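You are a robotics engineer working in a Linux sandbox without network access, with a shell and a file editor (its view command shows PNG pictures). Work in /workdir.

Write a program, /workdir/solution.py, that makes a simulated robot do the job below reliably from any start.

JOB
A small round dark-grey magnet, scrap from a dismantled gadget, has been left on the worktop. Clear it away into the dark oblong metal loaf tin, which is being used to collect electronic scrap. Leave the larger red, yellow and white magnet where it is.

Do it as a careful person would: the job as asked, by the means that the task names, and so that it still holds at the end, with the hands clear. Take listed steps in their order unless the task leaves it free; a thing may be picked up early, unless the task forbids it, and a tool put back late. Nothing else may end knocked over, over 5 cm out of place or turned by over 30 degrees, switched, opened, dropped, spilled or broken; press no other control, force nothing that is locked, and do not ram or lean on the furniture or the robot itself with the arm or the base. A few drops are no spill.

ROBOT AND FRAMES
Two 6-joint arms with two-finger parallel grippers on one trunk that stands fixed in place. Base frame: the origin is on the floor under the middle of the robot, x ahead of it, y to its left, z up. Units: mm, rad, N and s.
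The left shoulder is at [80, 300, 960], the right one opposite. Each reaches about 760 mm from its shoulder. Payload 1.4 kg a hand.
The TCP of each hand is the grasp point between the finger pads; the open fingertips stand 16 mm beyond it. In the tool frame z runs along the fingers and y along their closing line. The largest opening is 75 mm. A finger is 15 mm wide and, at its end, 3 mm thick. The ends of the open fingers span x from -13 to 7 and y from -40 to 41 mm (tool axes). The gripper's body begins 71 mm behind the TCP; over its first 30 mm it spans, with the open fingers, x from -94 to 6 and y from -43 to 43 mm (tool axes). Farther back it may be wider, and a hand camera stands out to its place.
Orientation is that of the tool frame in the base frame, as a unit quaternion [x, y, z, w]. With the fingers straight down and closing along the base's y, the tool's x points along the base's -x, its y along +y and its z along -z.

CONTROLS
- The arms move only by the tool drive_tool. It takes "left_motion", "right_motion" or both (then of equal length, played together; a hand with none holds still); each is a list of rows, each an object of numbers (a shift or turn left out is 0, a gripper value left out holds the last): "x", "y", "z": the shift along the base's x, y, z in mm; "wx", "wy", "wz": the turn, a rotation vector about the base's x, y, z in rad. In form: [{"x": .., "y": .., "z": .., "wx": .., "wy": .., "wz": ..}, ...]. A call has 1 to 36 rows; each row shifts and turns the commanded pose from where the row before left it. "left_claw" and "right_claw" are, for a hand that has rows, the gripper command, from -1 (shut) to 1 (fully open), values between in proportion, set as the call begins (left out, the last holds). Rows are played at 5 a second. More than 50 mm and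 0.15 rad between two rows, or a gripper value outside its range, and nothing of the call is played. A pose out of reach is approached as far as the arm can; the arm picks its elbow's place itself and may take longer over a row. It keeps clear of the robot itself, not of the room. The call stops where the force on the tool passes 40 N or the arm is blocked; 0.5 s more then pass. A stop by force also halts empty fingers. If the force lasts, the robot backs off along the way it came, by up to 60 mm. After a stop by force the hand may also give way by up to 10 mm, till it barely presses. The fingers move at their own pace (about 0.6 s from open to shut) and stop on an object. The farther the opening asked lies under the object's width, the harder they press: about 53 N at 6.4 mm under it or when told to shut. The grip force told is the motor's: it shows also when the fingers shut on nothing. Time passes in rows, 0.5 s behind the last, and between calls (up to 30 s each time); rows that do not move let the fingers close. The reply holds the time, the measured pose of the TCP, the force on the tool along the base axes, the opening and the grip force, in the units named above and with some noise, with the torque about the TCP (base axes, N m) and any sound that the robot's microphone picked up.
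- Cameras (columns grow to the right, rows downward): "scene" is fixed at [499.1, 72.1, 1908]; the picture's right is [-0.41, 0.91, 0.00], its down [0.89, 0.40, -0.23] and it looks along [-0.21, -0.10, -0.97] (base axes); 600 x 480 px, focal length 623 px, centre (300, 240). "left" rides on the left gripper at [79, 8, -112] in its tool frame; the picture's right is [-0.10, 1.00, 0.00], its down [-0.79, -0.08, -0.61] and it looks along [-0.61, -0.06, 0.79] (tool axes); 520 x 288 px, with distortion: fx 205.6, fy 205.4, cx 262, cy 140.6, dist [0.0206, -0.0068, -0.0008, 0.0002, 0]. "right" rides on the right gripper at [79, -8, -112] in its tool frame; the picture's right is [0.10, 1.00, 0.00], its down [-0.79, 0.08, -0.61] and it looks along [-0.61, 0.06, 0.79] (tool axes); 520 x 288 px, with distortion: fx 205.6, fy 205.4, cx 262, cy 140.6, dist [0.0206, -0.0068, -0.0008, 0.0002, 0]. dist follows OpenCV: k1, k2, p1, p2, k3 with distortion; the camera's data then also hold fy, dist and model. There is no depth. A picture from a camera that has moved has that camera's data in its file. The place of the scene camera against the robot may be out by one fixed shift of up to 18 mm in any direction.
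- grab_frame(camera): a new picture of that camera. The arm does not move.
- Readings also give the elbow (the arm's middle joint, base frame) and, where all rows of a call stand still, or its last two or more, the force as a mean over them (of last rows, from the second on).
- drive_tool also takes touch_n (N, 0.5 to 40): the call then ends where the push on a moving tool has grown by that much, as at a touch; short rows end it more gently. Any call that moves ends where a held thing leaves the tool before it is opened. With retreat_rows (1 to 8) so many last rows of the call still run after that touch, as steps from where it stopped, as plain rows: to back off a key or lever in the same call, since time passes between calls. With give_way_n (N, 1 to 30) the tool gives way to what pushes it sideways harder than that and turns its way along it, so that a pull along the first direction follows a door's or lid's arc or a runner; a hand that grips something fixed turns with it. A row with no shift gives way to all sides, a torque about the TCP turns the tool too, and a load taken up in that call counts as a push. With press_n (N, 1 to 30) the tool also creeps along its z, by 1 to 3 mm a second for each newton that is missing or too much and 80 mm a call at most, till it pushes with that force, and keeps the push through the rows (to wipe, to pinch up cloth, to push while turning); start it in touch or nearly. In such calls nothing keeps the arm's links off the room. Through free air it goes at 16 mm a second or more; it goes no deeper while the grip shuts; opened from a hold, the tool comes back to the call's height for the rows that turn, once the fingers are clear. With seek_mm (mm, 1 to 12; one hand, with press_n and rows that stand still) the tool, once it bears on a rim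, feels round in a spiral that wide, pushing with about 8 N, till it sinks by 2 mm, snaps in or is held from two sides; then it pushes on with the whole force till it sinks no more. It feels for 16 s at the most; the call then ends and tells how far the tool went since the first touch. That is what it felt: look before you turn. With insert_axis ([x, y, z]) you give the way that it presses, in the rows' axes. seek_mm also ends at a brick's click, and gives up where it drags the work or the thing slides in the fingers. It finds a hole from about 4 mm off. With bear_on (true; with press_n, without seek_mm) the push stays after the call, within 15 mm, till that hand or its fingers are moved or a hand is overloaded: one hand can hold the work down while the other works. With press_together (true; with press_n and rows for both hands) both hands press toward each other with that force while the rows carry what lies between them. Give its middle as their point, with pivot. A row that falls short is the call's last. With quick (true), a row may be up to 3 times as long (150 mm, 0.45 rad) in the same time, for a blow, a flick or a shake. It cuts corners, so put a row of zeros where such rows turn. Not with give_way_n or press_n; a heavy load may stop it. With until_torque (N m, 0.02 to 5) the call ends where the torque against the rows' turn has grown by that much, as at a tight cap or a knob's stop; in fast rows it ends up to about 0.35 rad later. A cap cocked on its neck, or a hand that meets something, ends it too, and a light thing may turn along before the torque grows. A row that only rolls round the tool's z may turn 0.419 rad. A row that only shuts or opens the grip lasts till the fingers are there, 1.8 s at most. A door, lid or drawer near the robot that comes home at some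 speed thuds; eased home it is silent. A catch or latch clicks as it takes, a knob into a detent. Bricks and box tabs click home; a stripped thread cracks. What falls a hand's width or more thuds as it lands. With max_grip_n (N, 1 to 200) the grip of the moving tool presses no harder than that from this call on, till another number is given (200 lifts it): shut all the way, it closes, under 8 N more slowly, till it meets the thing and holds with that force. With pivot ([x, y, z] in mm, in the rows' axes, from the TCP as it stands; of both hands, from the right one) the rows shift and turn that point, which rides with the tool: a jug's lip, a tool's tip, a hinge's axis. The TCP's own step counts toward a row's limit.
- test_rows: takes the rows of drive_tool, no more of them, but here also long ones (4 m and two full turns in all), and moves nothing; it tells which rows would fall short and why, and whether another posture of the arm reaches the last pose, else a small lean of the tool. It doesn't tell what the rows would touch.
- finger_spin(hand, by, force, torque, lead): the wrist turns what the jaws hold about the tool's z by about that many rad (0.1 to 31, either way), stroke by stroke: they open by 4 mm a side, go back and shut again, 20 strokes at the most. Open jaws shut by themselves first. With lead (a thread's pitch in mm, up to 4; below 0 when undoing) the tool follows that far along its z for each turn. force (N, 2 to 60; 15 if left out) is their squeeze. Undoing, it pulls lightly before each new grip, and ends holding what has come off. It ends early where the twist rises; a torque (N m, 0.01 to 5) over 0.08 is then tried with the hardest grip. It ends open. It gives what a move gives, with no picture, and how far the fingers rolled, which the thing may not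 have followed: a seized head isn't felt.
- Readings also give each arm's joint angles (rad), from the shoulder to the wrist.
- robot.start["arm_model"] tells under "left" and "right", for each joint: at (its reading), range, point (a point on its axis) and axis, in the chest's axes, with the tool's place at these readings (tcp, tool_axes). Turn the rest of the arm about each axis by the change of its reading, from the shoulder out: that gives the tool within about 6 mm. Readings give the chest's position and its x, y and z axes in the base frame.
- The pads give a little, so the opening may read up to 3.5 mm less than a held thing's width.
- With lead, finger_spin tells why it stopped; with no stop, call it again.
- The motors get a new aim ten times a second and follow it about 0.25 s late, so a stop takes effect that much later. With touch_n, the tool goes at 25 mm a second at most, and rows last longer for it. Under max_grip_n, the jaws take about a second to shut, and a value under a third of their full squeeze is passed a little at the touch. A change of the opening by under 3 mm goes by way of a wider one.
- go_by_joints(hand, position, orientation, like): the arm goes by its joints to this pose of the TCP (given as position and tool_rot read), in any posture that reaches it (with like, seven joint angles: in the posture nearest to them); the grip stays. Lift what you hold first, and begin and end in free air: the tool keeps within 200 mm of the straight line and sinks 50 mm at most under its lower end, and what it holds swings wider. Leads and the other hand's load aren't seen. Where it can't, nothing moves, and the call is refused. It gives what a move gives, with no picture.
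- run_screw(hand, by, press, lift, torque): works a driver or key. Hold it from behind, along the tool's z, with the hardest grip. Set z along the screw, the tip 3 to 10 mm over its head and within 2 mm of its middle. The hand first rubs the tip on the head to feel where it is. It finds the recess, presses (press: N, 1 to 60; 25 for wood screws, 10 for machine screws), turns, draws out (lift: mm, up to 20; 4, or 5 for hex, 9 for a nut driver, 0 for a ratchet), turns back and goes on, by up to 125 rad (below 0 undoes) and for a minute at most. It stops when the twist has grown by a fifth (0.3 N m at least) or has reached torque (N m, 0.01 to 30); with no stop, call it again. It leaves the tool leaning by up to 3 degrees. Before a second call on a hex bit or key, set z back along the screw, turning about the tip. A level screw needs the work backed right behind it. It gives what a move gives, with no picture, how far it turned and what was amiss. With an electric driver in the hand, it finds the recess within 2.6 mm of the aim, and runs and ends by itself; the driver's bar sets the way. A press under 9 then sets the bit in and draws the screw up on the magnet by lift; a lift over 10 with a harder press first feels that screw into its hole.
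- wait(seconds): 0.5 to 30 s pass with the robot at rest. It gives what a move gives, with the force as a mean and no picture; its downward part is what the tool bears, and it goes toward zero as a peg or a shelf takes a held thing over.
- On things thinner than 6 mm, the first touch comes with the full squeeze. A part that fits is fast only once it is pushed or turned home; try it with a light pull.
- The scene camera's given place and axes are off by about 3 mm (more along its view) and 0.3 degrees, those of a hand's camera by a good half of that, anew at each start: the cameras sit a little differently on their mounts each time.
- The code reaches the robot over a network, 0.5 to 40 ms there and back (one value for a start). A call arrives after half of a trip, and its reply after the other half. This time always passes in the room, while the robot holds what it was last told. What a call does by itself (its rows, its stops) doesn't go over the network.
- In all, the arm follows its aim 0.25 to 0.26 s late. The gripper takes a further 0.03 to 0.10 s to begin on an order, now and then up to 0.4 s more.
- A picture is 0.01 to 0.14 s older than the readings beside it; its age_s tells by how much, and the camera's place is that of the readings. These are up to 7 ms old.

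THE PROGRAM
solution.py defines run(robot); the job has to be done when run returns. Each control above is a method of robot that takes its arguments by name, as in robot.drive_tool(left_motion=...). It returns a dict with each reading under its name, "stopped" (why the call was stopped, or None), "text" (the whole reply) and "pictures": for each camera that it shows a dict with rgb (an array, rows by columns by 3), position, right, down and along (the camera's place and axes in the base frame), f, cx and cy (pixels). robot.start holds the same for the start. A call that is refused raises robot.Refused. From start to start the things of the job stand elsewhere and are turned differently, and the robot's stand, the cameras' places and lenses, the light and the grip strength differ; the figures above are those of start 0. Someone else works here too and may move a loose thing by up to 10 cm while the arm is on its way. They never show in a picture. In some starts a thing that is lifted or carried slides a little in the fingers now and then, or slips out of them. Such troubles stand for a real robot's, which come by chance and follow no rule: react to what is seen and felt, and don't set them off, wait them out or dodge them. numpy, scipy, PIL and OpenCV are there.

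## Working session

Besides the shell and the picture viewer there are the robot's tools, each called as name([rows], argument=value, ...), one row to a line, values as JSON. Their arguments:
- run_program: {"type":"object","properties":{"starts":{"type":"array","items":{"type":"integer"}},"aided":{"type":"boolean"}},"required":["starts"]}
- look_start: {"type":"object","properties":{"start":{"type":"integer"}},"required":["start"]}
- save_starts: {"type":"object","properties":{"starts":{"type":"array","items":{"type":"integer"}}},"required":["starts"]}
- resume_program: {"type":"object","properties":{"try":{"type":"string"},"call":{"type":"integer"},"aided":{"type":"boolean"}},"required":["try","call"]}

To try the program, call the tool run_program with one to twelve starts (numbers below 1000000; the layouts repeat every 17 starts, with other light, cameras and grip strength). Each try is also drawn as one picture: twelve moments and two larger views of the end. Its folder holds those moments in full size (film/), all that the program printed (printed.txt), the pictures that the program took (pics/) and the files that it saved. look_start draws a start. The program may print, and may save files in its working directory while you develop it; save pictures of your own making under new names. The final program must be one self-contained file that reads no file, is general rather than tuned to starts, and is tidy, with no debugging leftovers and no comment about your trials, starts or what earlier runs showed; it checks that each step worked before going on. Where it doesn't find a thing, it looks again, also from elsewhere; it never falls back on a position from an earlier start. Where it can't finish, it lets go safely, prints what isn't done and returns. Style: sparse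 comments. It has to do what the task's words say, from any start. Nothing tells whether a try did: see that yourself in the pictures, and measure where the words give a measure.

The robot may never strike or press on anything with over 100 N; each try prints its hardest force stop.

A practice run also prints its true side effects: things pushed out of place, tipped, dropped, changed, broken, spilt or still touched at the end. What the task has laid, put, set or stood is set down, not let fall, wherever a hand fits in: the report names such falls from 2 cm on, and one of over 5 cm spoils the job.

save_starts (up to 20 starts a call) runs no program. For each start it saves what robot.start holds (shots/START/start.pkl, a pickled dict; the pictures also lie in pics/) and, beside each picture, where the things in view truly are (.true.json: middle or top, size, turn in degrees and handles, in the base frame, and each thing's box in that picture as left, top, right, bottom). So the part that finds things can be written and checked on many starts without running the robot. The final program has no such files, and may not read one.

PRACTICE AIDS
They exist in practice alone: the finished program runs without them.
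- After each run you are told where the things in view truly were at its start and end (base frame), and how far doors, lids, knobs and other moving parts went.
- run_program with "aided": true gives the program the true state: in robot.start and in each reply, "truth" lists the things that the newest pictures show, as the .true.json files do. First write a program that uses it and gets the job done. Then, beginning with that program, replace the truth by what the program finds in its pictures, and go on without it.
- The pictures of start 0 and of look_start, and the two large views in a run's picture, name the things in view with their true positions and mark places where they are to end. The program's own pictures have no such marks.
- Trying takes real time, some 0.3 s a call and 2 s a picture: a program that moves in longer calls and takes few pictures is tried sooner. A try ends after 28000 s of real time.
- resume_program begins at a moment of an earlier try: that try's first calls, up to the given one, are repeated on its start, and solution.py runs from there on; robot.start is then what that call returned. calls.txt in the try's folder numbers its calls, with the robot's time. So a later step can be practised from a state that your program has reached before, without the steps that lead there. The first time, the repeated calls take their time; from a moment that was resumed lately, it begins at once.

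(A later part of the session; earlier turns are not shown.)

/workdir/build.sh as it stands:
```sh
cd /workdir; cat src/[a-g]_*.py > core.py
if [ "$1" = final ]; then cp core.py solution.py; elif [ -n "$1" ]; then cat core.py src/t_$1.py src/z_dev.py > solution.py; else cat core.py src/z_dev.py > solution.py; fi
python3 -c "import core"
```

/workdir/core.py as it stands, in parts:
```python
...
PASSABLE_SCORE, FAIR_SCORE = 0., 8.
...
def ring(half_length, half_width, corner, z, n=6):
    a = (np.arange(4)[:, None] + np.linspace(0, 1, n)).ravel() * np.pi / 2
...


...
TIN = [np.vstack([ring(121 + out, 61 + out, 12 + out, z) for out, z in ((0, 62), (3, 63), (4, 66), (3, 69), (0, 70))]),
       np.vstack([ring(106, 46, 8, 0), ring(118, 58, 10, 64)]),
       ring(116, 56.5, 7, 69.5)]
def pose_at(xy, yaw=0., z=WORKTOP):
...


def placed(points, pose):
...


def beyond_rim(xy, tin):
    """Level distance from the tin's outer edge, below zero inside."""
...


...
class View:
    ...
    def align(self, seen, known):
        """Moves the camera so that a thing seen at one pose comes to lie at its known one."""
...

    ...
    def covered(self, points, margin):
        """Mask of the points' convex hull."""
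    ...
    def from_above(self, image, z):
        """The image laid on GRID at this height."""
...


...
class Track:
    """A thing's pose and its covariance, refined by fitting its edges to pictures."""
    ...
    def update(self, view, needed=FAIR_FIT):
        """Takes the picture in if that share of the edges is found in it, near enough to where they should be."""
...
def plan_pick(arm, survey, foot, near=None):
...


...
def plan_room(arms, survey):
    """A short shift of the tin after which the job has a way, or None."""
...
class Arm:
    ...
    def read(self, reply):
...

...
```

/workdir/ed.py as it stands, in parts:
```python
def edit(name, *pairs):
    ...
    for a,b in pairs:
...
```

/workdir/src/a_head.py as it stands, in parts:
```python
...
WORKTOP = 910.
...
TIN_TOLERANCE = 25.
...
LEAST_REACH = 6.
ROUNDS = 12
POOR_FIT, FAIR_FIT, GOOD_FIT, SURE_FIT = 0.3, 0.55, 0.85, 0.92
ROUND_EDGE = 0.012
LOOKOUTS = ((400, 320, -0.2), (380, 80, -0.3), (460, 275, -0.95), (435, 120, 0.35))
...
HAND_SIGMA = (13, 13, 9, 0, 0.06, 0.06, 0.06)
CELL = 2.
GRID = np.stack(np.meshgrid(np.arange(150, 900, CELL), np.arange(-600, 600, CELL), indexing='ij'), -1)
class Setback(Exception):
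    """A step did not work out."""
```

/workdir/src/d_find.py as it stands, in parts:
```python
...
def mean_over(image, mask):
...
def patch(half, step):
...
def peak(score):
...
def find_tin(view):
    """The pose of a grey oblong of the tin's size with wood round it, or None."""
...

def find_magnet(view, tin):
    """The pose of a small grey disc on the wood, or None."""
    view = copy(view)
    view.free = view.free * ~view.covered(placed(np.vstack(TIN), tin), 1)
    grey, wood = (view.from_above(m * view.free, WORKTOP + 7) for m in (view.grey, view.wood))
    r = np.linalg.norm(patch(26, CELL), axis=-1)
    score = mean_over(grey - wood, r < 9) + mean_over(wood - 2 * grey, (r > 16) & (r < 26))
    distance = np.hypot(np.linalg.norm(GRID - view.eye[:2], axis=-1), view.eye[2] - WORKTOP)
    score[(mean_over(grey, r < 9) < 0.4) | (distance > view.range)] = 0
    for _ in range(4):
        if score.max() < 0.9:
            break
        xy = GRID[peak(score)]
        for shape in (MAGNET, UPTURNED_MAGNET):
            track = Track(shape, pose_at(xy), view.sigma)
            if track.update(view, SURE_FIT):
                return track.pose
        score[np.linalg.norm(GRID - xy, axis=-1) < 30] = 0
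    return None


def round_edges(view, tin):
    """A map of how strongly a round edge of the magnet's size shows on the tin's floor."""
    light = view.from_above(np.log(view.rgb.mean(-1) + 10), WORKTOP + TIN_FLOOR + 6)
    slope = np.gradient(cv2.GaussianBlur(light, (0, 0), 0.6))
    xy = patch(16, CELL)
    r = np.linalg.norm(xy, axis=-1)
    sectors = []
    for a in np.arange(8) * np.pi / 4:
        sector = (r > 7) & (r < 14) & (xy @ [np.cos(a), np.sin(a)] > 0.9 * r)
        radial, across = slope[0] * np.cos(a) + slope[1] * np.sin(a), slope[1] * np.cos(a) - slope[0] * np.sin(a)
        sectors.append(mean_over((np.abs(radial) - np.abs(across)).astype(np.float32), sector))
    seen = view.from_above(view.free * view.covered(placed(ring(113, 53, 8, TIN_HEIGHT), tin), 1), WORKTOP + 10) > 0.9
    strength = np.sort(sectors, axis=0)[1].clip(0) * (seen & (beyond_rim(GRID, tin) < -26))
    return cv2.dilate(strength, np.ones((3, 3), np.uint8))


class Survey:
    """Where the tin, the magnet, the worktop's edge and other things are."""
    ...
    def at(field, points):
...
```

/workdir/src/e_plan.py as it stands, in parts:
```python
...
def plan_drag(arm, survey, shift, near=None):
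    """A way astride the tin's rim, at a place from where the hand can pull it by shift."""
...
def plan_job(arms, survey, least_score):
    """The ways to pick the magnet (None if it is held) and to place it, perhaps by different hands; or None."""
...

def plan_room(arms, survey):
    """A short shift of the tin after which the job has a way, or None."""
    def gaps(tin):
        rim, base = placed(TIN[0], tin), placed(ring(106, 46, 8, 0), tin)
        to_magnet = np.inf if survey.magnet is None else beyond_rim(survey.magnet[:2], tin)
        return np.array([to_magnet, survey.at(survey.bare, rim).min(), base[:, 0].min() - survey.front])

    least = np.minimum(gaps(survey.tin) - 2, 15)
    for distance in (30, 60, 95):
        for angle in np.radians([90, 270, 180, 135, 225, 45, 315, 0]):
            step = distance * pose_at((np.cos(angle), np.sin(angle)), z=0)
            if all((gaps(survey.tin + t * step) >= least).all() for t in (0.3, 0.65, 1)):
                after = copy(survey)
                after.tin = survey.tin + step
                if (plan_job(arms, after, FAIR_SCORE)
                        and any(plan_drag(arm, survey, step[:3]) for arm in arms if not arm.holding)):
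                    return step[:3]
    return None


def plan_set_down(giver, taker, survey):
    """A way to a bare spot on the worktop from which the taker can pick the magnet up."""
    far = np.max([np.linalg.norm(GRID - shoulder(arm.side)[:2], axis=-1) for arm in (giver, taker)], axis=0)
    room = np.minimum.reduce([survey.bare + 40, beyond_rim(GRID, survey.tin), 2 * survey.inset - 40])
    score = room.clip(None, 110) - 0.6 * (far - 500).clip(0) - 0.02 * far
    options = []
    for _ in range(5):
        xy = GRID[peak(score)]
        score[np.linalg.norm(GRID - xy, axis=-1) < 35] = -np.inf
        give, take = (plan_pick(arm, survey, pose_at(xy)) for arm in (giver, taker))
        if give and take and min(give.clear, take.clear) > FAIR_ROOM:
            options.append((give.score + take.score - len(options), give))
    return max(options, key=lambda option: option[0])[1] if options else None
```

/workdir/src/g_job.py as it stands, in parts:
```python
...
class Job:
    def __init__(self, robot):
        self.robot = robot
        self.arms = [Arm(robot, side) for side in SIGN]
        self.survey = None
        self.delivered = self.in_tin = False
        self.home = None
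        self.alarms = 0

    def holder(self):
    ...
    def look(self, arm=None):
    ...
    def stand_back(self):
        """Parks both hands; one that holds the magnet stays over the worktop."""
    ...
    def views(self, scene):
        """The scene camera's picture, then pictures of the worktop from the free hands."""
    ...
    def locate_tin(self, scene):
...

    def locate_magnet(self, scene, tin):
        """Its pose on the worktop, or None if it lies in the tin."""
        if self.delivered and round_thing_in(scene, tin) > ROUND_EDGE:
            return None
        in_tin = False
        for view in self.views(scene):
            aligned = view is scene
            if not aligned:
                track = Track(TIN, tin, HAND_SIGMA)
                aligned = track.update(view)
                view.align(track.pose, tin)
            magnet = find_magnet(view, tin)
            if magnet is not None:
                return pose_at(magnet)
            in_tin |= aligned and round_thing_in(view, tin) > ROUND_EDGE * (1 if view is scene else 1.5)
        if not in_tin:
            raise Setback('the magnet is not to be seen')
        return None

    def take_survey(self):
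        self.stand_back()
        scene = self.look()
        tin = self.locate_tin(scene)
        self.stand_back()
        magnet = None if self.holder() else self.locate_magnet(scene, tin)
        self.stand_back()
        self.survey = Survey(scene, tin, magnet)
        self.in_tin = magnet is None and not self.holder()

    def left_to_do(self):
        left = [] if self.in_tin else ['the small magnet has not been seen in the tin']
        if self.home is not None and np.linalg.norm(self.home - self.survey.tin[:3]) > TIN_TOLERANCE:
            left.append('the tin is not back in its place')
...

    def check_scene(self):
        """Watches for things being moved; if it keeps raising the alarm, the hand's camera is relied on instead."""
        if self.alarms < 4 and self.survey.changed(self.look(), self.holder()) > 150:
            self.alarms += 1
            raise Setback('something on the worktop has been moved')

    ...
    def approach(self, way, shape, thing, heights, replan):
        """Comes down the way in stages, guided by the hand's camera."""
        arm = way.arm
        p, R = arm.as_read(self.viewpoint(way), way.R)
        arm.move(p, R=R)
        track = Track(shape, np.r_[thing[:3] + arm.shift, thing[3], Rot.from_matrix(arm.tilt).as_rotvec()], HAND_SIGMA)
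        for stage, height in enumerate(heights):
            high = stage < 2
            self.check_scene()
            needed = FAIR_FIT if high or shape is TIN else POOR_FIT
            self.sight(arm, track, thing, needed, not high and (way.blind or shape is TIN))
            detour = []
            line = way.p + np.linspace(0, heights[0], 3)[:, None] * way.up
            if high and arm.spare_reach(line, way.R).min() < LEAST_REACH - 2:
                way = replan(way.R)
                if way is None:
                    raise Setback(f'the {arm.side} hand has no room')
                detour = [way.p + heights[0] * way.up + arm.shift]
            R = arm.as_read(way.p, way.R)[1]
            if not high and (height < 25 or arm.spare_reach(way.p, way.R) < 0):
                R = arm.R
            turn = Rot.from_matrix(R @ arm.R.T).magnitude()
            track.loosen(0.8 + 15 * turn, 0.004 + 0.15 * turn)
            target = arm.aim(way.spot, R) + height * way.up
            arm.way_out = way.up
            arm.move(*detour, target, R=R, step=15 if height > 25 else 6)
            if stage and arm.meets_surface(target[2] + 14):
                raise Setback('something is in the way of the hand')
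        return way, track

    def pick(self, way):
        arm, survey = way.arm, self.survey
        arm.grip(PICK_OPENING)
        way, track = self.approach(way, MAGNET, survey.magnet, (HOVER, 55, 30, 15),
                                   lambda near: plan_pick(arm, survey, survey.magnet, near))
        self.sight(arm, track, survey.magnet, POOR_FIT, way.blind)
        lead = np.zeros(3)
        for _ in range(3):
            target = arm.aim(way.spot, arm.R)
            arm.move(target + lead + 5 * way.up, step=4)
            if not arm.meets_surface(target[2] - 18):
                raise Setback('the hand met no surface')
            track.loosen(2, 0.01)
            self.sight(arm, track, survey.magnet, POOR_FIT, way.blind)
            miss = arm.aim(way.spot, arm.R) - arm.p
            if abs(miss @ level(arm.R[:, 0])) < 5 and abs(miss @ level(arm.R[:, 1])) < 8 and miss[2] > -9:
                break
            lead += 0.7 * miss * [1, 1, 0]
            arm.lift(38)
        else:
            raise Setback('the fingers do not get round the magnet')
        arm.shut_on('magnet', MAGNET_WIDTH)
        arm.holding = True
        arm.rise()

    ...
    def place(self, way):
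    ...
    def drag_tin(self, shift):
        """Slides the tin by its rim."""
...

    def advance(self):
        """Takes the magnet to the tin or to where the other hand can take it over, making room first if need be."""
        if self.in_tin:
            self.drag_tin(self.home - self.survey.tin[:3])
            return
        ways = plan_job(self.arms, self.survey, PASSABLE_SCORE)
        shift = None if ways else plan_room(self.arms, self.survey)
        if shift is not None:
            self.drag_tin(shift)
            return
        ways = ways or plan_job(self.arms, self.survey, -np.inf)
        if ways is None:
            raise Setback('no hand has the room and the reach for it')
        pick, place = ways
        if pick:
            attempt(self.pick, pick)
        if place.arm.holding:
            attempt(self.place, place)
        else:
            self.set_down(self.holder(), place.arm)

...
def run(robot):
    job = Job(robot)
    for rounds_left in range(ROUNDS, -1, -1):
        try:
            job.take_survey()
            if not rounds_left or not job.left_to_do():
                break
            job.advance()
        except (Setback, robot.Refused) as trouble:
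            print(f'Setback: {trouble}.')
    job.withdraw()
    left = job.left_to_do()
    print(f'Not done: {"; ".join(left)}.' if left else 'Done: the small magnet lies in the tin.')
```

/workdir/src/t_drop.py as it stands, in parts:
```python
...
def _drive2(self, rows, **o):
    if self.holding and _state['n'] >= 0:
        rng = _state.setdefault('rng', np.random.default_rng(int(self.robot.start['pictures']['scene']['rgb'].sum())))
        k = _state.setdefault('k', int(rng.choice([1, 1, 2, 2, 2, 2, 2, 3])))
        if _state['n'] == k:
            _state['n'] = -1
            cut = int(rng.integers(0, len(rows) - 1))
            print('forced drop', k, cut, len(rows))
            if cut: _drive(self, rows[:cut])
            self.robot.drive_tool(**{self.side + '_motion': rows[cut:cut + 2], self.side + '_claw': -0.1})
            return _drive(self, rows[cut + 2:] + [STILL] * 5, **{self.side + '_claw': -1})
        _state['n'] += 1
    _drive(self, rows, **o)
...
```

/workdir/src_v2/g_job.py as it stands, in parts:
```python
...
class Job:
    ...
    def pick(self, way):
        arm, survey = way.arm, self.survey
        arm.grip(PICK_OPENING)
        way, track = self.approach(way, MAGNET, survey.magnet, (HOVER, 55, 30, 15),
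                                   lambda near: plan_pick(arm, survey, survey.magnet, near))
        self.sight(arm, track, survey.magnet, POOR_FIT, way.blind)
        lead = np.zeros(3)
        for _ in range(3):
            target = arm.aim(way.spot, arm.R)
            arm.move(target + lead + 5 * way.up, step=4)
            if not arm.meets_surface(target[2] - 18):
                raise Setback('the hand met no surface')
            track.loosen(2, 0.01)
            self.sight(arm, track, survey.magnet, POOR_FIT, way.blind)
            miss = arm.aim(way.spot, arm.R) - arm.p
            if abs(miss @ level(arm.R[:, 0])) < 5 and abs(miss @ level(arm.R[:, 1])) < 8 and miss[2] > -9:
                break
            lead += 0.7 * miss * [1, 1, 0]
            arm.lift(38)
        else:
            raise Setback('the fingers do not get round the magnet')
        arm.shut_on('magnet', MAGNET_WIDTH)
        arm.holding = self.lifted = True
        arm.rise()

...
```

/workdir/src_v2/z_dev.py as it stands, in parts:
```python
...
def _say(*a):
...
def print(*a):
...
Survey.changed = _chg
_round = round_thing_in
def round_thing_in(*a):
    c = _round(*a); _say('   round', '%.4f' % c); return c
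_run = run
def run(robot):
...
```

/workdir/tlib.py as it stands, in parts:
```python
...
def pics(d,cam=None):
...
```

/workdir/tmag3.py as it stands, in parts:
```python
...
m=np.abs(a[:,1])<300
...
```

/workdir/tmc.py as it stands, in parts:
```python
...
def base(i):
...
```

```bash
cd /workdir && python3 - <<'E'
from ed import edit
edit('a_head.py',("ROUNDS = 12\n","ROUNDS = 14\nSEARCHES = 4\n"),("ROUND_EDGE = 0.012","ROUND_EDGE = 0.036"))
edit('d_find.py',('''def find_magnet(view, tin):
    """The pose of a small grey disc on the wood, or None."""
    view = copy(view)
    view.free = view.free * ~view.covered(placed(np.vstack(TIN), tin), 1)
    grey, wood = (view.from_above(m * view.free, WORKTOP + 7) for m in (view.grey, view.wood))
''','''def without_tin(view, tin):
    """The view with the tin masked out, and its grey and its wood from above."""
    view = copy(view)
    view.free = view.free * ~view.covered(placed(np.vstack(TIN), tin), 1)
    return view, *(view.from_above(m * view.free, WORKTOP + 7) for m in (view.grey, view.wood))


def find_magnet(view, tin):
    """The pose of a small grey disc on the wood, or None."""
    view, grey, wood = without_tin(view, tin)
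'''),
('''def round_edges(view, tin):''','''def hiding_place(view, tin, near):
    """Where the tin most likely hides the magnet: some grey shows there, or at least no wood."""
    _, grey, wood = without_tin(view, tin)
    score = mean_over(3 * grey - wood, np.linalg.norm(patch(10, CELL), axis=-1) < 10)
    score -= 0.001 * np.linalg.norm(GRID - near, axis=-1)
    score[np.abs(beyond_rim(GRID, tin) - 5) > 9] = -np.inf
    return pose_at(GRID[peak(score)])


def round_edges(view, tin):'''))
s=open('src/g_job.py').read()
a=s.index("    def locate_magnet");b=s.index("    def check_scene")
s=s[:a]+'''    def locate_magnet(self, scene, tin):
        """Its pose on the worktop or None, and whether it shows in the tin."""
        roundness = 3 * round_edges(scene, tin)
        if self.delivered and roundness.max() > ROUND_EDGE:
            return None, True
        for view in self.views(scene):
            track = Track(TIN, tin, HAND_SIGMA)
            if view is not scene and track.update(view):
                view.align(track.pose, tin)
                roundness += round_edges(view, tin)
            magnet = find_magnet(view, tin)
            if magnet is not None:
                self.likely = magnet[:2]
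                return pose_at(magnet), False
        return None, self.lifted and roundness.max() > ROUND_EDGE

    def take_survey(self):
        self.stand_back()
        scene = self.look()
        tin = self.locate_tin(scene)
        self.stand_back()
        magnet, self.in_tin = (None, False) if self.holder() else self.locate_magnet(scene, tin)
        self.stand_back()
        self.lost = magnet is None and not self.in_tin and not self.holder()
        if self.lost:
            magnet = hiding_place(scene, tin, tin[:2] if self.likely is None else self.likely)
        self.survey = Survey(scene, tin, magnet)

    def tin_displaced(self):
        return self.home is not None and np.linalg.norm(self.home - self.survey.tin[:3]) > TIN_TOLERANCE

'''+s[b:]
open('src/g_job.py','w').write(s)
edit('g_job.py',("""        self.delivered = self.in_tin = False
        self.home = None
        self.alarms = 0
""","""        self.lifted = self.delivered = self.in_tin = self.lost = False
        self.home = self.likely = None
        self.alarms = self.searches = 0
"""),
("        arm.holding = True\n","        arm.holding = self.lifted = True\n"),
("""        if way is None:
            raise Setback('no hand can take hold of the tin')
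""","""        if way is None and np.linalg.norm(shift) > 45:
            self.drag_tin(shift / 2)
            return
        if way is None:
            raise Setback('no hand can take hold of the tin')
"""),
('''    def advance(self):
''','''    def uncover(self):
        """Slides the tin away from where it may hide the magnet; the next guess will be across from there."""
        self.searches += 1
        self.likely = 2 * self.survey.tin[:2] - self.survey.magnet[:2]
        shift = plan_room(self.arms, self.survey)
        if shift is None:
            raise Setback('the magnet is not to be seen')
        self.drag_tin(shift)

    def advance(self):
'''),
("""        if self.in_tin:
            self.drag_tin(self.home - self.survey.tin[:3])
            return
""",""),
("""            if not rounds_left or not job.left_to_do():
                break
            job.advance()
""","""            carry_on = rounds_left > 2 and not job.in_tin
            if carry_on and not job.lost:
                job.advance()
            elif carry_on and job.searches < SEARCHES:
                job.uncover()
            elif rounds_left and job.tin_displaced():
                job.drag_tin(job.home - job.survey.tin[:3])
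            else:
                break
"""),
("""    left = job.left_to_do()
    print(f'Not done: {"; ".join(left)}.' if left else 'Done: the small magnet lies in the tin.')
""","""    print('The small magnet lies in the tin.' if job.in_tin else 'Not done: the small magnet is not seen in the tin.')
    if job.tin_displaced():
        print('Not done: the tin is not back in its place.')
"""))
edit('z_dev.py',("""_round = round_thing_in
def round_thing_in(*a):
    c = _round(*a); _say('   round', '%.4f' % c); return c
""","""_round = round_edges
def round_edges(*a):
    c = _round(*a); _say('   round', '%.4f' % c.max()); return c
_hide = hiding_place
def hiding_place(*a):
    c = _hide(*a); _say('   NOTE guess', c[:2]); return c
_drag = Job.drag_tin
def _drag2(self, shift):
    _say('   NOTE drag', shift[:2], 'from', self.survey.tin[:2]); _drag(self, shift)
Job.drag_tin = _drag2
"""))
E
sh build.sh; python3 - <<'E'
import os; os.chdir('/workdir')
from tlib import *
for d,k,near,true in (('020_start16',1,(620,-48),(627,-52)),('020_start1',1,(574,-150),(466,14)),('020_start3',1,(532,-48),(459,2)),('012_start35',1,(580,-150),(436,-15)),('018_start1009',1,(476,-168),(476,-168))):
    P=[p for p in pics('runs/'+d,'scene') if p.parked][k];v=P.view();tin=find_tin(v);tin=pose_at(tin,tin[3])
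    g=hiding_place(v,tin,np.array(near));s=Survey(v,tin,g)
    print(d,true,g[:2],plan_room(P.arms,s),hiding_place(v,tin,2*tin[:2]-g[:2])[:2],tin[:2])
E
grep -nE "^[0-9]+ .*grab" runs/020_start16/calls.txt | head -8; grep -B3 -A5 "changed" runs/020_start16/out.txt | cut -c1-90
```

```text
020_start16 (627, -52) [620. -48.] [ 0. 95.  0.] [500. 126.] [500.6   8. ]
020_start1 (466, 14) [460.  18.] [ 0. 30.  0.] [460.  18.] [469.3 153.1]
020_start3 (459, 2) [464.   2.] [ 0. 30.  0.] [464.   2.] [488.2 127.6]
012_start35 (436, -15) [444. -14.] [ 0. 30.  0.] [568. 210.] [506.9  99.5]
018_start1009 (476, -168) [ 474. -168.] [ 0. 30.  0.] [ 474. -168.] [566.4 -56.6]
7:7 12.5 s grab_frame
10:10 23.9 s grab_frame
11:11 24.1 s grab_frame
13:13 26.2 s grab_frame
15:15 30.3 s grab_frame
17:17 34.4 s grab_frame
19:19 38.2 s grab_frame
21:21 41.6 s grab_frame
   fit mag True 1.00 0.86 [624.1 -50.1 905.9] [-0.   1.1 -1.1  0.9] sd [7.  8.  6.6 0.  2.
  12 26.20 r d [ 72.2  40.1 -19.1] err [2.8 0.4 4.7] p [ 573.   -79.1 1021.8] F [-6.1 -1.7
   TRUTH ('loaf', [508.0, 4.0, 945.0], -58.0, 0)
   changed 9964.00
## Setback: something on the worktop has been moved.
  14 30.30 r d [-303.  -350.9   38.2] err [ 1.5  0.3 -5.4] p [ 271.5 -429.7 1054.6] F [-0.
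   fit tin True 1.00 0.84 [500.6   8.  910. ] [121.5  -0.    0.   -0. ] sd [0.6 0.7 0.  0.
   fit mag False 0.73 0.41 [ 652. -532.  910.] [0. 0. 0. 0.] sd [4.  4.  0.  2.9 0.  0.  0
   fit flip False 0.64 0.13 [ 652. -532.  910.] [0. 0. 0. 0.] sd [4.  4.  0.  2.9 0.  0.  
```

resume_program(try="020_start16", call=14)

```text
start 16: the program ran to its end; ended at 256 s after 95 calls; force stops 0; side effects: none; picture: runs/021_start16/film.png
truly, at the start (base frame, mm): fridge magnet middle [627.0, -52.0, 916.0], turned -107.0 degrees; loaf tin middle [466.0, 66.0, 945.0], turned -58.0 degrees; fridge magnet middle [550.0, -280.0, 916.0], turned -180.0 degrees; dish cloth middle [549.0, 459.0, 911.0]; sponge middle [710.0, 160.0, 926.0]; coaster middle [710.0, -370.0, 913.0], turned -180.0 degrees
truly, at the end (base frame, mm): fridge magnet middle [627.0, -52.0, 916.0], turned -107.0 degrees; loaf tin middle [508.0, 4.0, 945.0], turned -58.0 degrees; dish cloth middle [549.0, 459.0, 911.0]; fridge magnet middle [550.0, -280.0, 916.0], turned -180.0 degrees
Setback: the magnet is not to be seen.
Setback: the magnet is not to be seen.
Setback: the magnet is not to be seen.
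Setback: the magnet is not to be seen.
Not done: the small magnet is not seen in the tin.
```

```bash
cd /workdir && grep -E "NOTE|##|changed|wait|sound|heard|reach" runs/021_start16/out.txt | cut -c1-150
```

```text
   NOTE guess [554.  38.]
## Setback: the magnet is not to be seen.
   NOTE guess [554.  38.]
## Setback: the magnet is not to be seen.
   NOTE guess [554.  38.]
## Setback: the magnet is not to be seen.
   NOTE guess [554.  38.]
## Setback: the magnet is not to be seen.
   NOTE guess [554.  38.]
## Not done: the small magnet is not seen in the tin.
```

```bash
cd /workdir && python3 - <<'E'
from ed import edit
edit('d_find.py',('''def hiding_place(view, tin, near):
    """Where the tin most likely hides the magnet: some grey shows there, or at least no wood."""
''','''def hiding_place(view, tin, last_seen, searched):
    """Where the tin most likely hides the magnet: some grey shows there, or at least no wood."""
'''),("""    score -= 0.001 * np.linalg.norm(GRID - near, axis=-1)
""","""    if last_seen is not None:
        score -= 0.001 * np.linalg.norm(GRID - last_seen, axis=-1)
    for xy in searched:
        score -= 0.5 * (np.linalg.norm(GRID - xy, axis=-1) < 100)
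"""))
edit('e_plan.py',('''def plan_room(arms, survey):
    """A short shift of the tin after which the job has a way, or None."""
''','''def plan_shift(arms, survey, serves):
    """A short, free shift of the tin after which the survey serves the purpose, or None."""
'''),("""                if (plan_job(arms, after, FAIR_SCORE)
                        and any(plan_drag(arm, survey, step[:3]) for arm in arms if not arm.holding)):
""","""                if serves(after) and any(plan_drag(arm, survey, step[:3]) for arm in arms if not arm.holding):
"""))
edit('g_job.py',("self.home = self.likely = None\n        self.alarms = self.searches = 0\n","self.home = self.last_seen = None\n        self.searched = []\n        self.alarms = 0\n"),
("self.likely = magnet[:2]","self.last_seen = magnet[:2]"),
("hiding_place(scene, tin, tin[:2] if self.likely is None else self.likely)","hiding_place(scene, tin, self.last_seen, self.searched)"),
('''        """Slides the tin away from where it may hide the magnet; the next guess will be across from there."""
        self.searches += 1
        self.likely = 2 * self.survey.tin[:2] - self.survey.magnet[:2]
        shift = plan_room(self.arms, self.survey)
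''','''        """Slides the tin away from where it may hide the magnet."""
        guess = self.survey.magnet[:2]
        self.searched.append(guess)
        shift = plan_shift(self.arms, self.survey, lambda after: beyond_rim(guess, after.tin) > 40)
'''),
("""        ways = plan_job(self.arms, self.survey, PASSABLE_SCORE)
        shift = None if ways else plan_room(self.arms, self.survey)
""","""        arms, survey = self.arms, self.survey
        ways = plan_job(arms, survey, PASSABLE_SCORE)
        shift = None if ways else plan_shift(arms, survey, lambda after: plan_job(arms, after, FAIR_SCORE))
"""),
("ways = ways or plan_job(self.arms, self.survey, -np.inf)","ways = ways or plan_job(arms, survey, -np.inf)"),
("job.searches < SEARCHES","len(job.searched) < SEARCHES"))
E
sh build.sh
```

```text
(no output)
```

resume_program(try="020_start16", call=14)

```text
start 16: the program ran to its end; ended at 294 s after 130 calls; force stops 0; side effects: none; picture: runs/022_start16/film.png
truly, at the start (base frame, mm): fridge magnet middle [627.0, -52.0, 916.0], turned -107.0 degrees; loaf tin middle [466.0, 66.0, 945.0], turned -58.0 degrees; fridge magnet middle [550.0, -280.0, 916.0], turned -180.0 degrees; dish cloth middle [549.0, 459.0, 911.0]; sponge middle [710.0, 160.0, 926.0]; coaster middle [710.0, -370.0, 913.0], turned -180.0 degrees
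truly, at the end (base frame, mm): loaf tin middle [513.0, -11.0, 945.0], turned -55.0 degrees; dish cloth middle [549.0, 459.0, 911.0]; fridge magnet middle [550.0, -280.0, 916.0], turned -180.0 degrees
Setback: no hand has the room and the reach for it.
Setback: no hand has the room and the reach for it.
Setback: no hand has the room and the reach for it.
Setback: no hand has the room and the reach for it.
Setback: no hand has the room and the reach for it.
Setback: no hand has the room and the reach for it.
Setback: no hand has the room and the reach for it.
Setback: no hand has the room and the reach for it.
Setback: no hand has the room and the reach for it.
Setback: no hand has the room and the reach for it.
Not done: the small magnet is not seen in the tin.
```

```bash
cd /workdir && grep -E "NOTE|##|changed|wait|sound|heard|reach" runs/022_start16/out.txt | cut -c1-150
```

```text
   NOTE guess [498. 130.]
   NOTE drag [ -0. -60.] from [500.6   8. ]
NOTE miss [0.3 0.8 2.6] pitch/roll [26.8 -0.4] w 44.30
   NOTE guess [612. -52.]
   NOTE drag [-21.2 -21.2] from [511.4 -45.4]
NOTE miss [-3.3  0.2 -0.7] pitch/roll [27.  -0.2] w 44.20
## Setback: no hand has the room and the reach for it.
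## Setback: no hand has the room and the reach for it.
## Setback: no hand has the room and the reach for it.
## Setback: no hand has the room and the reach for it.
## Setback: no hand has the room and the reach for it.
## Setback: no hand has the room and the reach for it.
## Setback: no hand has the room and the reach for it.
## Setback: no hand has the room and the reach for it.
## Setback: no hand has the room and the reach for it.
## Setback: no hand has the room and the reach for it.
   NOTE drag [ 1. 66.] from [499.6 -58. ]
NOTE miss [-0.3 -0.  -1.2] pitch/roll [26.8 -0.2] w 44.30
   NOTE guess [568.  38.]
## Not done: the small magnet is not seen in the tin.
```

```bash
cd /workdir && cat > t22.py <<'E'
from tlib import *
P=[p for p in pics('runs/022_start16','scene') if p.parked][4];v=P.view();tin=find_tin(v);tin=pose_at(tin,tin[3]);m=find_magnet(v,tin)
print(tin[:2],np.degrees(tin[3]),m[:2]);s=Survey(v,tin,pose_at(m));print('front',s.front)
f=lambda w:'-' if w is None else '%s c%.0f s%.0f'%(w.arm.side[0],w.clear,w.score)
for d in (60,95,130,170):
    o=[]
    for a in (90,135,180,225,270):
        t=copy(s);step=d*pose_at((np.cos(np.radians(a)),np.sin(np.radians(a))),z=0);t.tin=tin+step
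        o.append('%d: %s x%d drag %d'%(a,f(plan_pick(P.arms[1],t,t.magnet)),placed(ring(106,46,8,0),t.tin)[:,0].min()-s.front,any(plan_drag(A,s,step[:3]) for A in P.arms)))
    print(d,' | '.join(o))
cv2.imwrite('m0.png',P.pic['rgb'][...,::-1])
E
python3 t22.py
```

```text
[499.6 -58.1] 127.84720904829933 [617.9 -47.8]
front 336.0
60 90: - x65 drag 1 | 135: - x23 drag 1 | 180: r c6 s-29 x5 drag 1 | 225: r c11 s-37 x23 drag 1 | 270: r c7 s-42 x65 drag 1
95 90: - x65 drag 1 | 135: r c3 s-3 x-1 drag 1 | 180: r c20 s16 x-29 drag 1 | 225: r c14 s-1 x-1 drag 1 | 270: r c3 s-10 x65 drag 1
130 90: r c10 s-4 x65 drag 1 | 135: r c22 s18 x-26 drag 1 | 180: r c23 s19 x-64 drag 1 | 225: r c24 s10 x-26 drag 1 | 270: r c14 s9 x65 drag 1
170 90: r c24 s19 x65 drag 1 | 135: r c30 s20 x-54 drag 1 | 180: r c23 s19 x-104 drag 1 | 225: r c23 s20 x-54 drag 1 | 270: r c22 s18 x65 drag 1
```

View /workdir/m0.png

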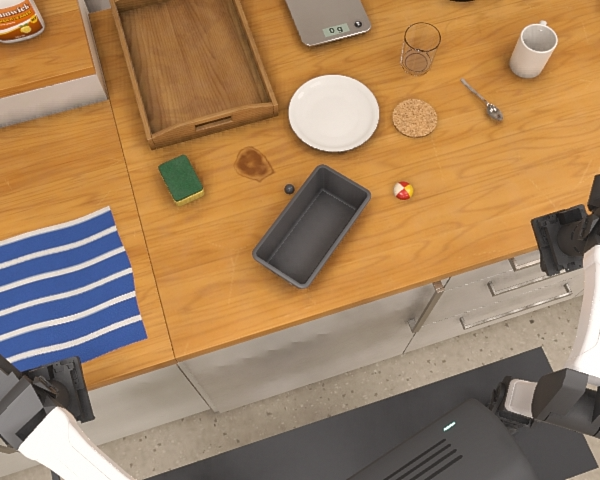

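```bash
cd /workdir && python3 - <<'E'
from ed import edit
s=open('src/e_plan.py').read()
a=s.index("def plan_shift");b=s.index("def plan_set_down")
s=s[:a]+'''def free_shifts(arms, survey):
    """Shifts of the tin, shortest first, that a hand can make without it meeting anything; each with the survey after."""
    def gaps(tin):
        rim, floor = placed(TIN[0], tin), placed(ring(70, 18, 8, 0), tin)
        to_magnet = np.inf if survey.magnet is None else beyond_rim(survey.magnet[:2], tin)
        return np.array([to_magnet, survey.at(survey.bare, rim).min(), floor[:, 0].min() - survey.front])

    least = np.minimum(gaps(survey.tin) - 2, 15)
    for distance in (30, 60, 95, 130, 170):
        for angle in np.radians([90, 270, 180, 135, 225, 45, 315, 0, 112, 248]):
            step = distance * pose_at((np.cos(angle), np.sin(angle)), z=0)
            if (all((gaps(survey.tin + t * step) >= least).all() for t in np.linspace(0.2, 1, 5))
                    and any(plan_drag(arm, survey, step[:3]) for arm in arms if not arm.holding)):
                after = copy(survey)
                after.tin = survey.tin + step
                yield step[:3], after


def plan_room(arms, shifts, otherwise=None):
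    """The first of the shifts after which the job has a fair way."""
    return next((shift for shift, after in shifts if plan_job(arms, after, FAIR_SCORE)), otherwise)


'''+s[b:]
open('src/e_plan.py','w').write(s)
edit('e_plan.py',("Shifts of the tin, shortest first, that a hand can make without it meeting anything; each with the survey after.","Unhindered shifts of the tin that a hand can make, shortest first, each with the survey after it."))
edit('g_job.py',("""        shift = plan_shift(self.arms, self.survey, lambda after: beyond_rim(guess, after.tin) > 40)
        if shift is None:
            raise Setback('the magnet is not to be seen')
        self.drag_tin(shift)
""","""        shifts = [(shift, after) for shift, after in free_shifts(self.arms, self.survey)
                  if beyond_rim(guess, after.tin) > 35]
        if not shifts:
            raise Setback('the magnet is not to be seen')
        self.drag_tin(plan_room(self.arms, shifts, otherwise=shifts[0][0]))
"""),
("plan_shift(arms, survey, lambda after: plan_job(arms, after, FAIR_SCORE))","plan_room(arms, free_shifts(arms, survey))"))
E
sh build.sh
cat > tmc5.py <<'E'
import tmc
from tmc import *
import time
def near_cases(i,n):
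    job=base(i);sv=job.survey;rng=np.random.default_rng(i+100);out=[]
    for _ in range(3000):
        s=copy.copy(sv);a=rng.uniform(0,2*np.pi)
        if len(out)%2==0:
            s.tin=s.tin+np.r_[rng.uniform(40,100)*np.array([np.cos(a),np.sin(a)]),np.zeros(5)];what='tin'
            if _>1500: s=copy.copy(sv);what='slip'
        else: what='slip'
        if what=='slip':
            s.magnet=s.magnet+np.r_[(s.tin-s.magnet)[:2]*rng.uniform(0,1)+rng.normal(0,50,2),np.zeros(5)]
        foot=placed(ring(106,46,8,0),s.tin)
        if not -4<beyond_rim(s.magnet[:2],s.tin)<35 or s.at(s.bare,s.magnet[None])[0]<20 or s.at(s.inset,s.magnet[None])[0]<20 or foot[:,0].min()<s.front or s.at(s.bare,foot).min()<10: continue
        out.append((what,s))
        if len(out)==n: break
    return job,out
def hard(i):
    job,cs=near_cases(i,int(sys.argv[1]));out=[];st=[]
    for what,s in cs:
        if plan_job(job.arms,s,PASSABLE_SCORE): st.append(0);continue
        t=time.time();sh=plan_room(job.arms,free_shifts(job.arms,s))
        st.append(-1 if sh is None else round(np.linalg.norm(sh)))
        if sh is None or st[-1]>100: out.append(f'{i} {what} {s.tin[:2].round()} {np.degrees(s.tin[3]):.0f} {s.magnet[:2].round()} {sh} t{time.time()-t:.0f}')
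    return out,st
if __name__=='__main__':
    R=Pool(2).map(hard,range(17),1)
    print('\n'.join(sum((r[0] for r in R),[])));print(np.unique(sum((r[1] for r in R),[]),return_counts=True))
E
time timeout 570 python3 tmc5.py 4
```

```text
2 slip [533. 104.] 79 [622. 105.] [ -63.7 -157.6    0. ] t10
2 slip [533. 104.] 79 [606.  82.] [ -63.7 -157.6    0. ] t11
7 slip [588.  32.] 99 [649.  70.] [-130.    0.    0.] t5
8 slip [571.  17.] 2 [637. -43.] [-170.    0.    0.] t4
15 slip [513. 172.] 71 [582.  95.] None t8
15 slip [513. 172.] 71 [588. 144.] None t7
(array([ -1,   0,  30,  60,  95, 130, 170]), array([ 2, 27, 15, 10,  2,  1,  3]))
real	2m49.259s
user	5m8.936s
sys	0m5.164s
```

resume_program(try="020_start16", call=6)

```text
start 16: the program ran to its end; ended at 196 s after 117 calls; force stops 0; side effects: none; picture: runs/023_start16/film.png
truly, at the start (base frame, mm): fridge magnet middle [627.0, -52.0, 916.0], turned -107.0 degrees; loaf tin middle [466.0, 66.0, 945.0], turned -58.0 degrees; fridge magnet middle [550.0, -280.0, 916.0], turned -180.0 degrees; dish cloth middle [549.0, 459.0, 911.0]; sponge middle [710.0, 160.0, 926.0]; coaster middle [710.0, -370.0, 913.0], turned -180.0 degrees
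truly, at the end (base frame, mm): fridge magnet middle [529.0, 5.0, 920.0], turned -112.0 degrees; loaf tin middle [518.0, 5.0, 945.0], turned -58.0 degrees; dish cloth middle [549.0, 459.0, 911.0]; fridge magnet middle [550.0, -280.0, 916.0], turned -180.0 degrees
truly, parts that move: kitchen scale tare button slides from 0 (shut) to 2 (open) mm: -0 at the start, -0 to -0 on the way, -0 at the end
Setback: something on the worktop has been moved.
The small magnet lies in the tin.
```

resume_program(try="020_start16", call=14)

```text
start 16: the program ran to its end; ended at 271 s after 150 calls; force stops 0; side effects: none; picture: runs/024_start16/film.png
truly, at the start (base frame, mm): fridge magnet middle [627.0, -52.0, 916.0], turned -107.0 degrees; loaf tin middle [466.0, 66.0, 945.0], turned -58.0 degrees; fridge magnet middle [550.0, -280.0, 916.0], turned -180.0 degrees; dish cloth middle [549.0, 459.0, 911.0]; sponge middle [710.0, 160.0, 926.0]; coaster middle [710.0, -370.0, 913.0], turned -180.0 degrees
truly, at the end (base frame, mm): fridge magnet middle [533.0, -5.0, 920.0], turned -128.0 degrees; loaf tin middle [512.0, -1.0, 945.0], turned -56.0 degrees; dish cloth middle [549.0, 459.0, 911.0]; fridge magnet middle [550.0, -280.0, 916.0], turned -180.0 degrees
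truly, parts that move: kitchen scale tare button slides from 0 (shut) to 2 (open) mm: -0 at the start, -0 to -0 on the way, -0 at the end
The small magnet lies in the tin.
```

```bash
cd /workdir && for r in 023 024; do grep -E "NOTE|##|changed|wait|sound|heard|reach" runs/${r}_start16/out.txt | cut -c1-120; done
```

```text
   changed 9968.00
## Setback: something on the worktop has been moved.
   NOTE guess [618. -48.]
   NOTE drag [-67.2  67.2] from [500.6   8. ]
NOTE miss [-2.1  0.5 -0.5] pitch/roll [27.   0.6] w 44.10
NOTE miss [ 0.5  2.7 -1.1] pitch/roll [46.  -0.5] w 44.10
NOTE rest [ 1.1  0.3 -5.2] pitch/roll [27.3 -0.3] w 19.40
   NOTE drag [ 63.7 -59.9] from [436.9  67.8]
NOTE miss [-0.6 -0.9 -0.2] pitch/roll [27.9  0.1] w 43.90
## The small magnet lies in the tin.
   NOTE guess [498. 130.]
   NOTE drag [ -0. -60.] from [500.6   8. ]
NOTE miss [-0.4  1.3  2.7] pitch/roll [27.2 -0.4] w 43.80
   NOTE guess [616. -60.]
   NOTE drag [-91.9  91.9] from [511.1 -47.8]
NOTE miss [-1.   1.4  0.9] pitch/roll [26.6 -0.2] w 44.20
   changed 16.00
NOTE miss [ 1.5  1.  -1.2] pitch/roll [45.2  2.5] w 44.20
NOTE rest [-1.7  0.1 -4.9] pitch/roll [31.5 -0.2] w 18.80
   NOTE drag [ 77.1 -28.6] from [423.5  36.5]
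NOTE miss [0.8 0.8 0. ] pitch/roll [27.5  0.3] w 44.30
## The small magnet lies in the tin.
```

```bash
cd /workdir && sed -i 's/\[1, 1, 2, 2, 2, 2, 2, 3\]/[1, 2, 2, 2, 2, 3]/' src/t_drop.py && sh build.sh drop
```

```text
(no output)
```

run_program(starts=[17,20,21,23,24,26,28,29,30,31,32,33], aided=true)

```text
start 17: the program ran to its end; ended at 110 s after 80 calls; force stops 0; side effects: none; picture: runs/025_start17/film.png
truly, at the start (base frame, mm): fridge magnet middle [388.0, -70.0, 916.0], turned 9.0 degrees; loaf tin middle [389.0, 141.0, 945.0], turned 90.0 degrees; dish cloth middle [499.0, 509.0, 911.0]; fridge magnet middle [500.0, -230.0, 916.0], turned -180.0 degrees; left top drawer middle [522.0, -585.0, 761.0], slid to 0.0 (shut 0.0, open 420.0)
truly, at the end (base frame, mm): fridge magnet middle [401.0, 170.0, 920.0], turned 52.0 degrees; loaf tin middle [386.0, 144.0, 945.0], turned 90.0 degrees; dish cloth middle [499.0, 509.0, 911.0]; fridge magnet middle [500.0, -230.0, 916.0], turned -180.0 degrees; teaspoon middle [660.0, -480.0, 917.0], turned -165.0 degrees; left top drawer middle [522.0, -585.0, 761.0], slid to 0.0 (shut 0.0, open 420.0); coaster middle [660.0, -320.0, 913.0], turned -180.0 degrees
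truly, parts that move: left top drawer slides from 0 (shut) to 420 (open) mm: 0 at the start, 0 to 0 on the way, 0 at the end
forced drop 2 0 7
Setback: the magnet slipped out of the fingers.
The small magnet lies in the tin.

start 20: the program ran to its end; ended at 132 s after 94 calls; force stops 0; side effects: none; picture: runs/025_start20/film.png
truly, at the start (base frame, mm): fridge magnet middle [529.0, -52.0, 916.0], turned -175.0 degrees; loaf tin middle [485.0, 127.0, 945.0], turned -108.0 degrees; fridge magnet middle [550.0, -280.0, 916.0], turned -180.0 degrees; dish cloth middle [549.0, 459.0, 911.0]; sponge middle [710.0, 160.0, 926.0]; coaster middle [710.0, -370.0, 913.0], turned -180.0 degrees
truly, at the end (base frame, mm): fridge magnet middle [466.0, 80.0, 924.0], turned 173.0 degrees; loaf tin middle [485.0, 127.0, 945.0], turned -108.0 degrees; dish cloth middle [549.0, 459.0, 911.0]; fridge magnet middle [550.0, -280.0, 916.0], turned -180.0 degrees
forced drop 2 10 16
Setback: the magnet slipped out of the fingers.
The small magnet lies in the tin.

start 21: the program ran to its end; ended at 346 s after 222 calls; force stops 0; side effects: none; picture: runs/025_start21/film.png
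truly, at the start (base frame, mm): fridge magnet middle [646.0, -82.0, 916.0], turned -137.0 degrees; loaf tin middle [553.0, 211.0, 945.0], turned -85.0 degrees; fridge magnet middle [600.0, -230.0, 916.0], turned -180.0 degrees; dish cloth middle [599.0, 509.0, 911.0]; left top drawer middle [622.0, -585.0, 761.0], slid to 0.0 (shut 0.0, open 420.0)
truly, at the end (base frame, mm): fridge magnet middle [559.0, 254.0, 924.0], turned 12.0 degrees; loaf tin middle [551.0, 203.0, 945.0], turned -88.0 degrees; dish cloth middle [599.0, 509.0, 911.0]; fridge magnet middle [600.0, -230.0, 916.0], turned -180.0 degrees
truly, parts that move: left top drawer slides from 0 (shut) to 420 (open) mm: 0 at the start, 0 to 0 on the way, 0 at the end; kitchen scale tare button slides from 0 (shut) to 2 (open) mm: -0 at the start, -0 to -0 on the way, -0 at the end
forced drop 2 0 3
Setback: the magnet slipped out of the fingers.
The small magnet lies in the tin.

start 23: the program ran to its end; ended at 214 s after 140 calls; force stops 0; side effects: none; picture: runs/025_start23/film.png
truly, at the start (base frame, mm): fridge magnet middle [473.0, -171.0, 916.0], turned -31.0 degrees; loaf tin middle [514.0, -32.0, 945.0], turned 18.0 degrees; fridge magnet middle [550.0, -230.0, 916.0], turned -180.0 degrees; dish cloth middle [549.0, 509.0, 911.0]; sponge middle [710.0, 210.0, 926.0]; coaster middle [710.0, -320.0, 913.0], turned -180.0 degrees
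truly, at the end (base frame, mm): fridge magnet middle [464.0, -13.0, 920.0], turned 84.0 degrees; loaf tin middle [515.0, -19.0, 945.0], turned 19.0 degrees; dish cloth middle [549.0, 509.0, 911.0]; fridge magnet middle [550.0, -230.0, 916.0], turned -180.0 degrees; teaspoon middle [710.0, -480.0, 917.0], turned -165.0 degrees
truly, parts that move: left top drawer slides from 0 (shut) to 420 (open) mm: 0 at the start, 0 to 0 on the way, 0 at the end
forced drop 2 3 6
Setback: the magnet slipped out of the fingers.
The small magnet lies in the tin.

start 24: the program ran to its end; ended at 114 s after 84 calls; force stops 0; side effects: none; picture: runs/025_start24/film.png
truly, at the start (base frame, mm): fridge magnet middle [460.0, -119.0, 916.0], turned -177.0 degrees; loaf tin middle [593.0, 35.0, 945.0], turned 99.0 degrees; fridge magnet middle [600.0, -230.0, 916.0], turned -180.0 degrees; dish cloth middle [599.0, 509.0, 911.0]; left top drawer middle [622.0, -585.0, 761.0], slid to 0.0 (shut 0.0, open 420.0)
truly, at the end (base frame, mm): fridge magnet middle [613.0, 70.0, 920.0], turned -115.0 degrees; loaf tin middle [591.0, 36.0, 945.0], turned 99.0 degrees; dish cloth middle [599.0, 509.0, 911.0]; fridge magnet middle [600.0, -230.0, 916.0], turned -180.0 degrees
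truly, parts that move: left top drawer slides from 0 (shut) to 420 (open) mm: 0 at the start, 0 to 0 on the way, 0 at the end
forced drop 2 3 11
Setback: the magnet slipped out of the fingers.
The small magnet lies in the tin.

start 26: the program ran to its end; ended at 112 s after 85 calls; force stops 0; side effects: none; picture: runs/025_start26/film.png
truly, at the start (base frame, mm): fridge magnet middle [521.0, -119.0, 916.0], turned -169.0 degrees; loaf tin middle [512.0, 90.0, 945.0], turned -110.0 degrees; fridge magnet middle [600.0, -180.0, 916.0], turned -180.0 degrees; dish cloth middle [599.0, 559.0, 911.0]; left top drawer middle [622.0, -535.0, 761.0], slid to 0.0 (shut 0.0, open 420.0)
truly, at the end (base frame, mm): fridge magnet middle [525.0, 53.0, 920.0], turned 159.0 degrees; loaf tin middle [511.0, 89.0, 945.0], turned -110.0 degrees; dish cloth middle [599.0, 559.0, 911.0]; fridge magnet middle [600.0, -180.0, 916.0], turned -180.0 degrees
truly, parts that move: left top drawer slides from 0 (shut) to 420 (open) mm: 0 at the start, 0 to 0 on the way, 0 at the end
forced drop 2 0 2
Setback: the magnet slipped out of the fingers.
The small magnet lies in the tin.

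start 28: the program ran to its end; ended at 114 s after 85 calls; force stops 0; side effects: none; picture: runs/025_start28/film.png
truly, at the start (base frame, mm): fridge magnet middle [577.0, -4.0, 916.0], turned -141.0 degrees; loaf tin middle [479.0, 145.0, 945.0], turned -4.0 degrees; fridge magnet middle [550.0, -230.0, 916.0], turned -180.0 degrees; dish cloth middle [549.0, 509.0, 911.0]; coaster middle [710.0, -320.0, 913.0], turned -180.0 degrees; sponge middle [710.0, 210.0, 926.0]
truly, at the end (base frame, mm): fridge magnet middle [451.0, 171.0, 920.0], turned -170.0 degrees; loaf tin middle [478.0, 144.0, 945.0], turned -4.0 degrees; dish cloth middle [549.0, 509.0, 911.0]; fridge magnet middle [550.0, -230.0, 916.0], turned -180.0 degrees
forced drop 2 4 10
Setback: the magnet slipped out of the fingers.
The small magnet lies in the tin.

start 29: the program ran to its end; ended at 117 s after 86 calls; force stops 0; side effects: none; picture: runs/025_start29/film.png
truly, at the start (base frame, mm): fridge magnet middle [617.0, -180.0, 916.0], turned 157.0 degrees; loaf tin middle [494.0, 76.0, 945.0], turned 141.0 degrees; fridge magnet middle [550.0, -230.0, 916.0], turned -180.0 degrees; dish cloth middle [549.0, 509.0, 911.0]; sponge middle [710.0, 210.0, 926.0]; coaster middle [710.0, -320.0, 913.0], turned -180.0 degrees
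truly, at the end (base frame, mm): fridge magnet middle [492.0, 108.0, 920.0], turned -171.0 degrees; loaf tin middle [494.0, 76.0, 945.0], turned 141.0 degrees; dish cloth middle [549.0, 509.0, 911.0]; fridge magnet middle [550.0, -230.0, 916.0], turned -180.0 degrees
truly, parts that move: kitchen scale tare button slides from 0 (shut) to 2 (open) mm: -0 at the start, -0 to -0 on the way, -0 at the end; left top drawer slides from 0 (shut) to 420 (open) mm: 0 at the start, 0 to 0 on the way, 0 at the end
forced drop 2 4 11
Setback: the magnet slipped out of the fingers.
The small magnet lies in the tin.

start 30: the program ran to its end; ended at 119 s after 89 calls; force stops 0; side effects: none; picture: runs/025_start30/film.png
truly, at the start (base frame, mm): fridge magnet middle [564.0, 9.0, 916.0], turned 142.0 degrees; loaf tin middle [550.0, 110.0, 945.0], turned -180.0 degrees; fridge magnet middle [550.0, -230.0, 916.0], turned -180.0 degrees; dish cloth middle [549.0, 509.0, 911.0]; sponge middle [710.0, 210.0, 926.0]
truly, at the end (base frame, mm): fridge magnet middle [510.0, 99.0, 920.0], turned 61.0 degrees; loaf tin middle [550.0, 110.0, 945.0], turned -180.0 degrees; dish cloth middle [549.0, 509.0, 911.0]; fridge magnet middle [550.0, -230.0, 916.0], turned -180.0 degrees; teaspoon middle [710.0, -480.0, 917.0], turned -165.0 degrees
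forced drop 3 2 5
Setback: the magnet slipped out of the fingers.
The small magnet lies in the tin.

start 31: the program ran to its end; ended at 114 s after 82 calls; force stops 0; side effects: none; picture: runs/025_start31/film.png
truly, at the start (base frame, mm): fridge magnet middle [630.0, -77.0, 916.0], turned -117.0 degrees; loaf tin middle [465.0, 159.0, 945.0], turned 85.0 degrees; fridge magnet middle [550.0, -280.0, 916.0], turned -180.0 degrees; dish cloth middle [549.0, 459.0, 911.0]; sponge middle [710.0, 160.0, 926.0]; coaster middle [710.0, -370.0, 913.0], turned -180.0 degrees
truly, at the end (base frame, mm): fridge magnet middle [478.0, 123.0, 920.0], turned -107.0 degrees; loaf tin middle [465.0, 159.0, 945.0], turned 85.0 degrees; dish cloth middle [549.0, 459.0, 911.0]; fridge magnet middle [550.0, -280.0, 916.0], turned -180.0 degrees
truly, parts that move: kitchen scale tare button slides from 0 (shut) to 2 (open) mm: -0 at the start, -0 to -0 on the way, -0 at the end
forced drop 1 5 8
Setback: the magnet slipped out of the fingers.
The small magnet lies in the tin.

start 32: the program ran to its end; ended at 176 s after 126 calls; force stops 0; side effects: none; picture: runs/025_start32/film.png
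truly, at the start (base frame, mm): fridge magnet middle [619.0, -101.0, 916.0], turned -132.0 degrees; loaf tin middle [515.0, 177.0, 945.0], turned -109.0 degrees; fridge magnet middle [600.0, -230.0, 916.0], turned -180.0 degrees; dish cloth middle [599.0, 509.0, 911.0]; left top drawer middle [622.0, -585.0, 761.0], slid to 0.0 (shut 0.0, open 420.0)
truly, at the end (base frame, mm): fridge magnet middle [561.0, 144.0, 920.0], turned -116.0 degrees; loaf tin middle [545.0, 140.0, 945.0], turned -107.0 degrees; dish cloth middle [599.0, 509.0, 911.0]; fridge magnet middle [600.0, -230.0, 916.0], turned -180.0 degrees
truly, parts that move: left top drawer slides from 0 (shut) to 420 (open) mm: 0 at the start, 0 to 0 on the way, 0 at the end
forced drop 2 0 6
Setback: the magnet slipped out of the fingers.
Setback: something on the worktop has been moved.
The small magnet lies in the tin.

start 33: the program ran to its end; ended at 117 s after 83 calls; force stops 0; side effects: none; picture: runs/025_start33/film.png
truly, at the start (base frame, mm): fridge magnet middle [627.0, -52.0, 916.0], turned -107.0 degrees; loaf tin middle [466.0, 66.0, 945.0], turned -58.0 degrees; fridge magnet middle [550.0, -280.0, 916.0], turned -180.0 degrees; dish cloth middle [549.0, 459.0, 911.0]; sponge middle [710.0, 160.0, 926.0]; coaster middle [710.0, -370.0, 913.0], turned -180.0 degrees
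truly, at the end (base frame, mm): fridge magnet middle [474.0, 84.0, 920.0], turned -177.0 degrees; loaf tin middle [467.0, 65.0, 945.0], turned -58.0 degrees; dish cloth middle [549.0, 459.0, 911.0]; fridge magnet middle [549.0, -281.0, 916.0], turned 180.0 degrees
truly, parts that move: left top drawer slides from 0 (shut) to 420 (open) mm: 0 at the start, 0 to 0 on the way, 0 at the end
forced drop 2 2 7
Setback: the magnet slipped out of the fingers.
The small magnet lies in the tin.
```

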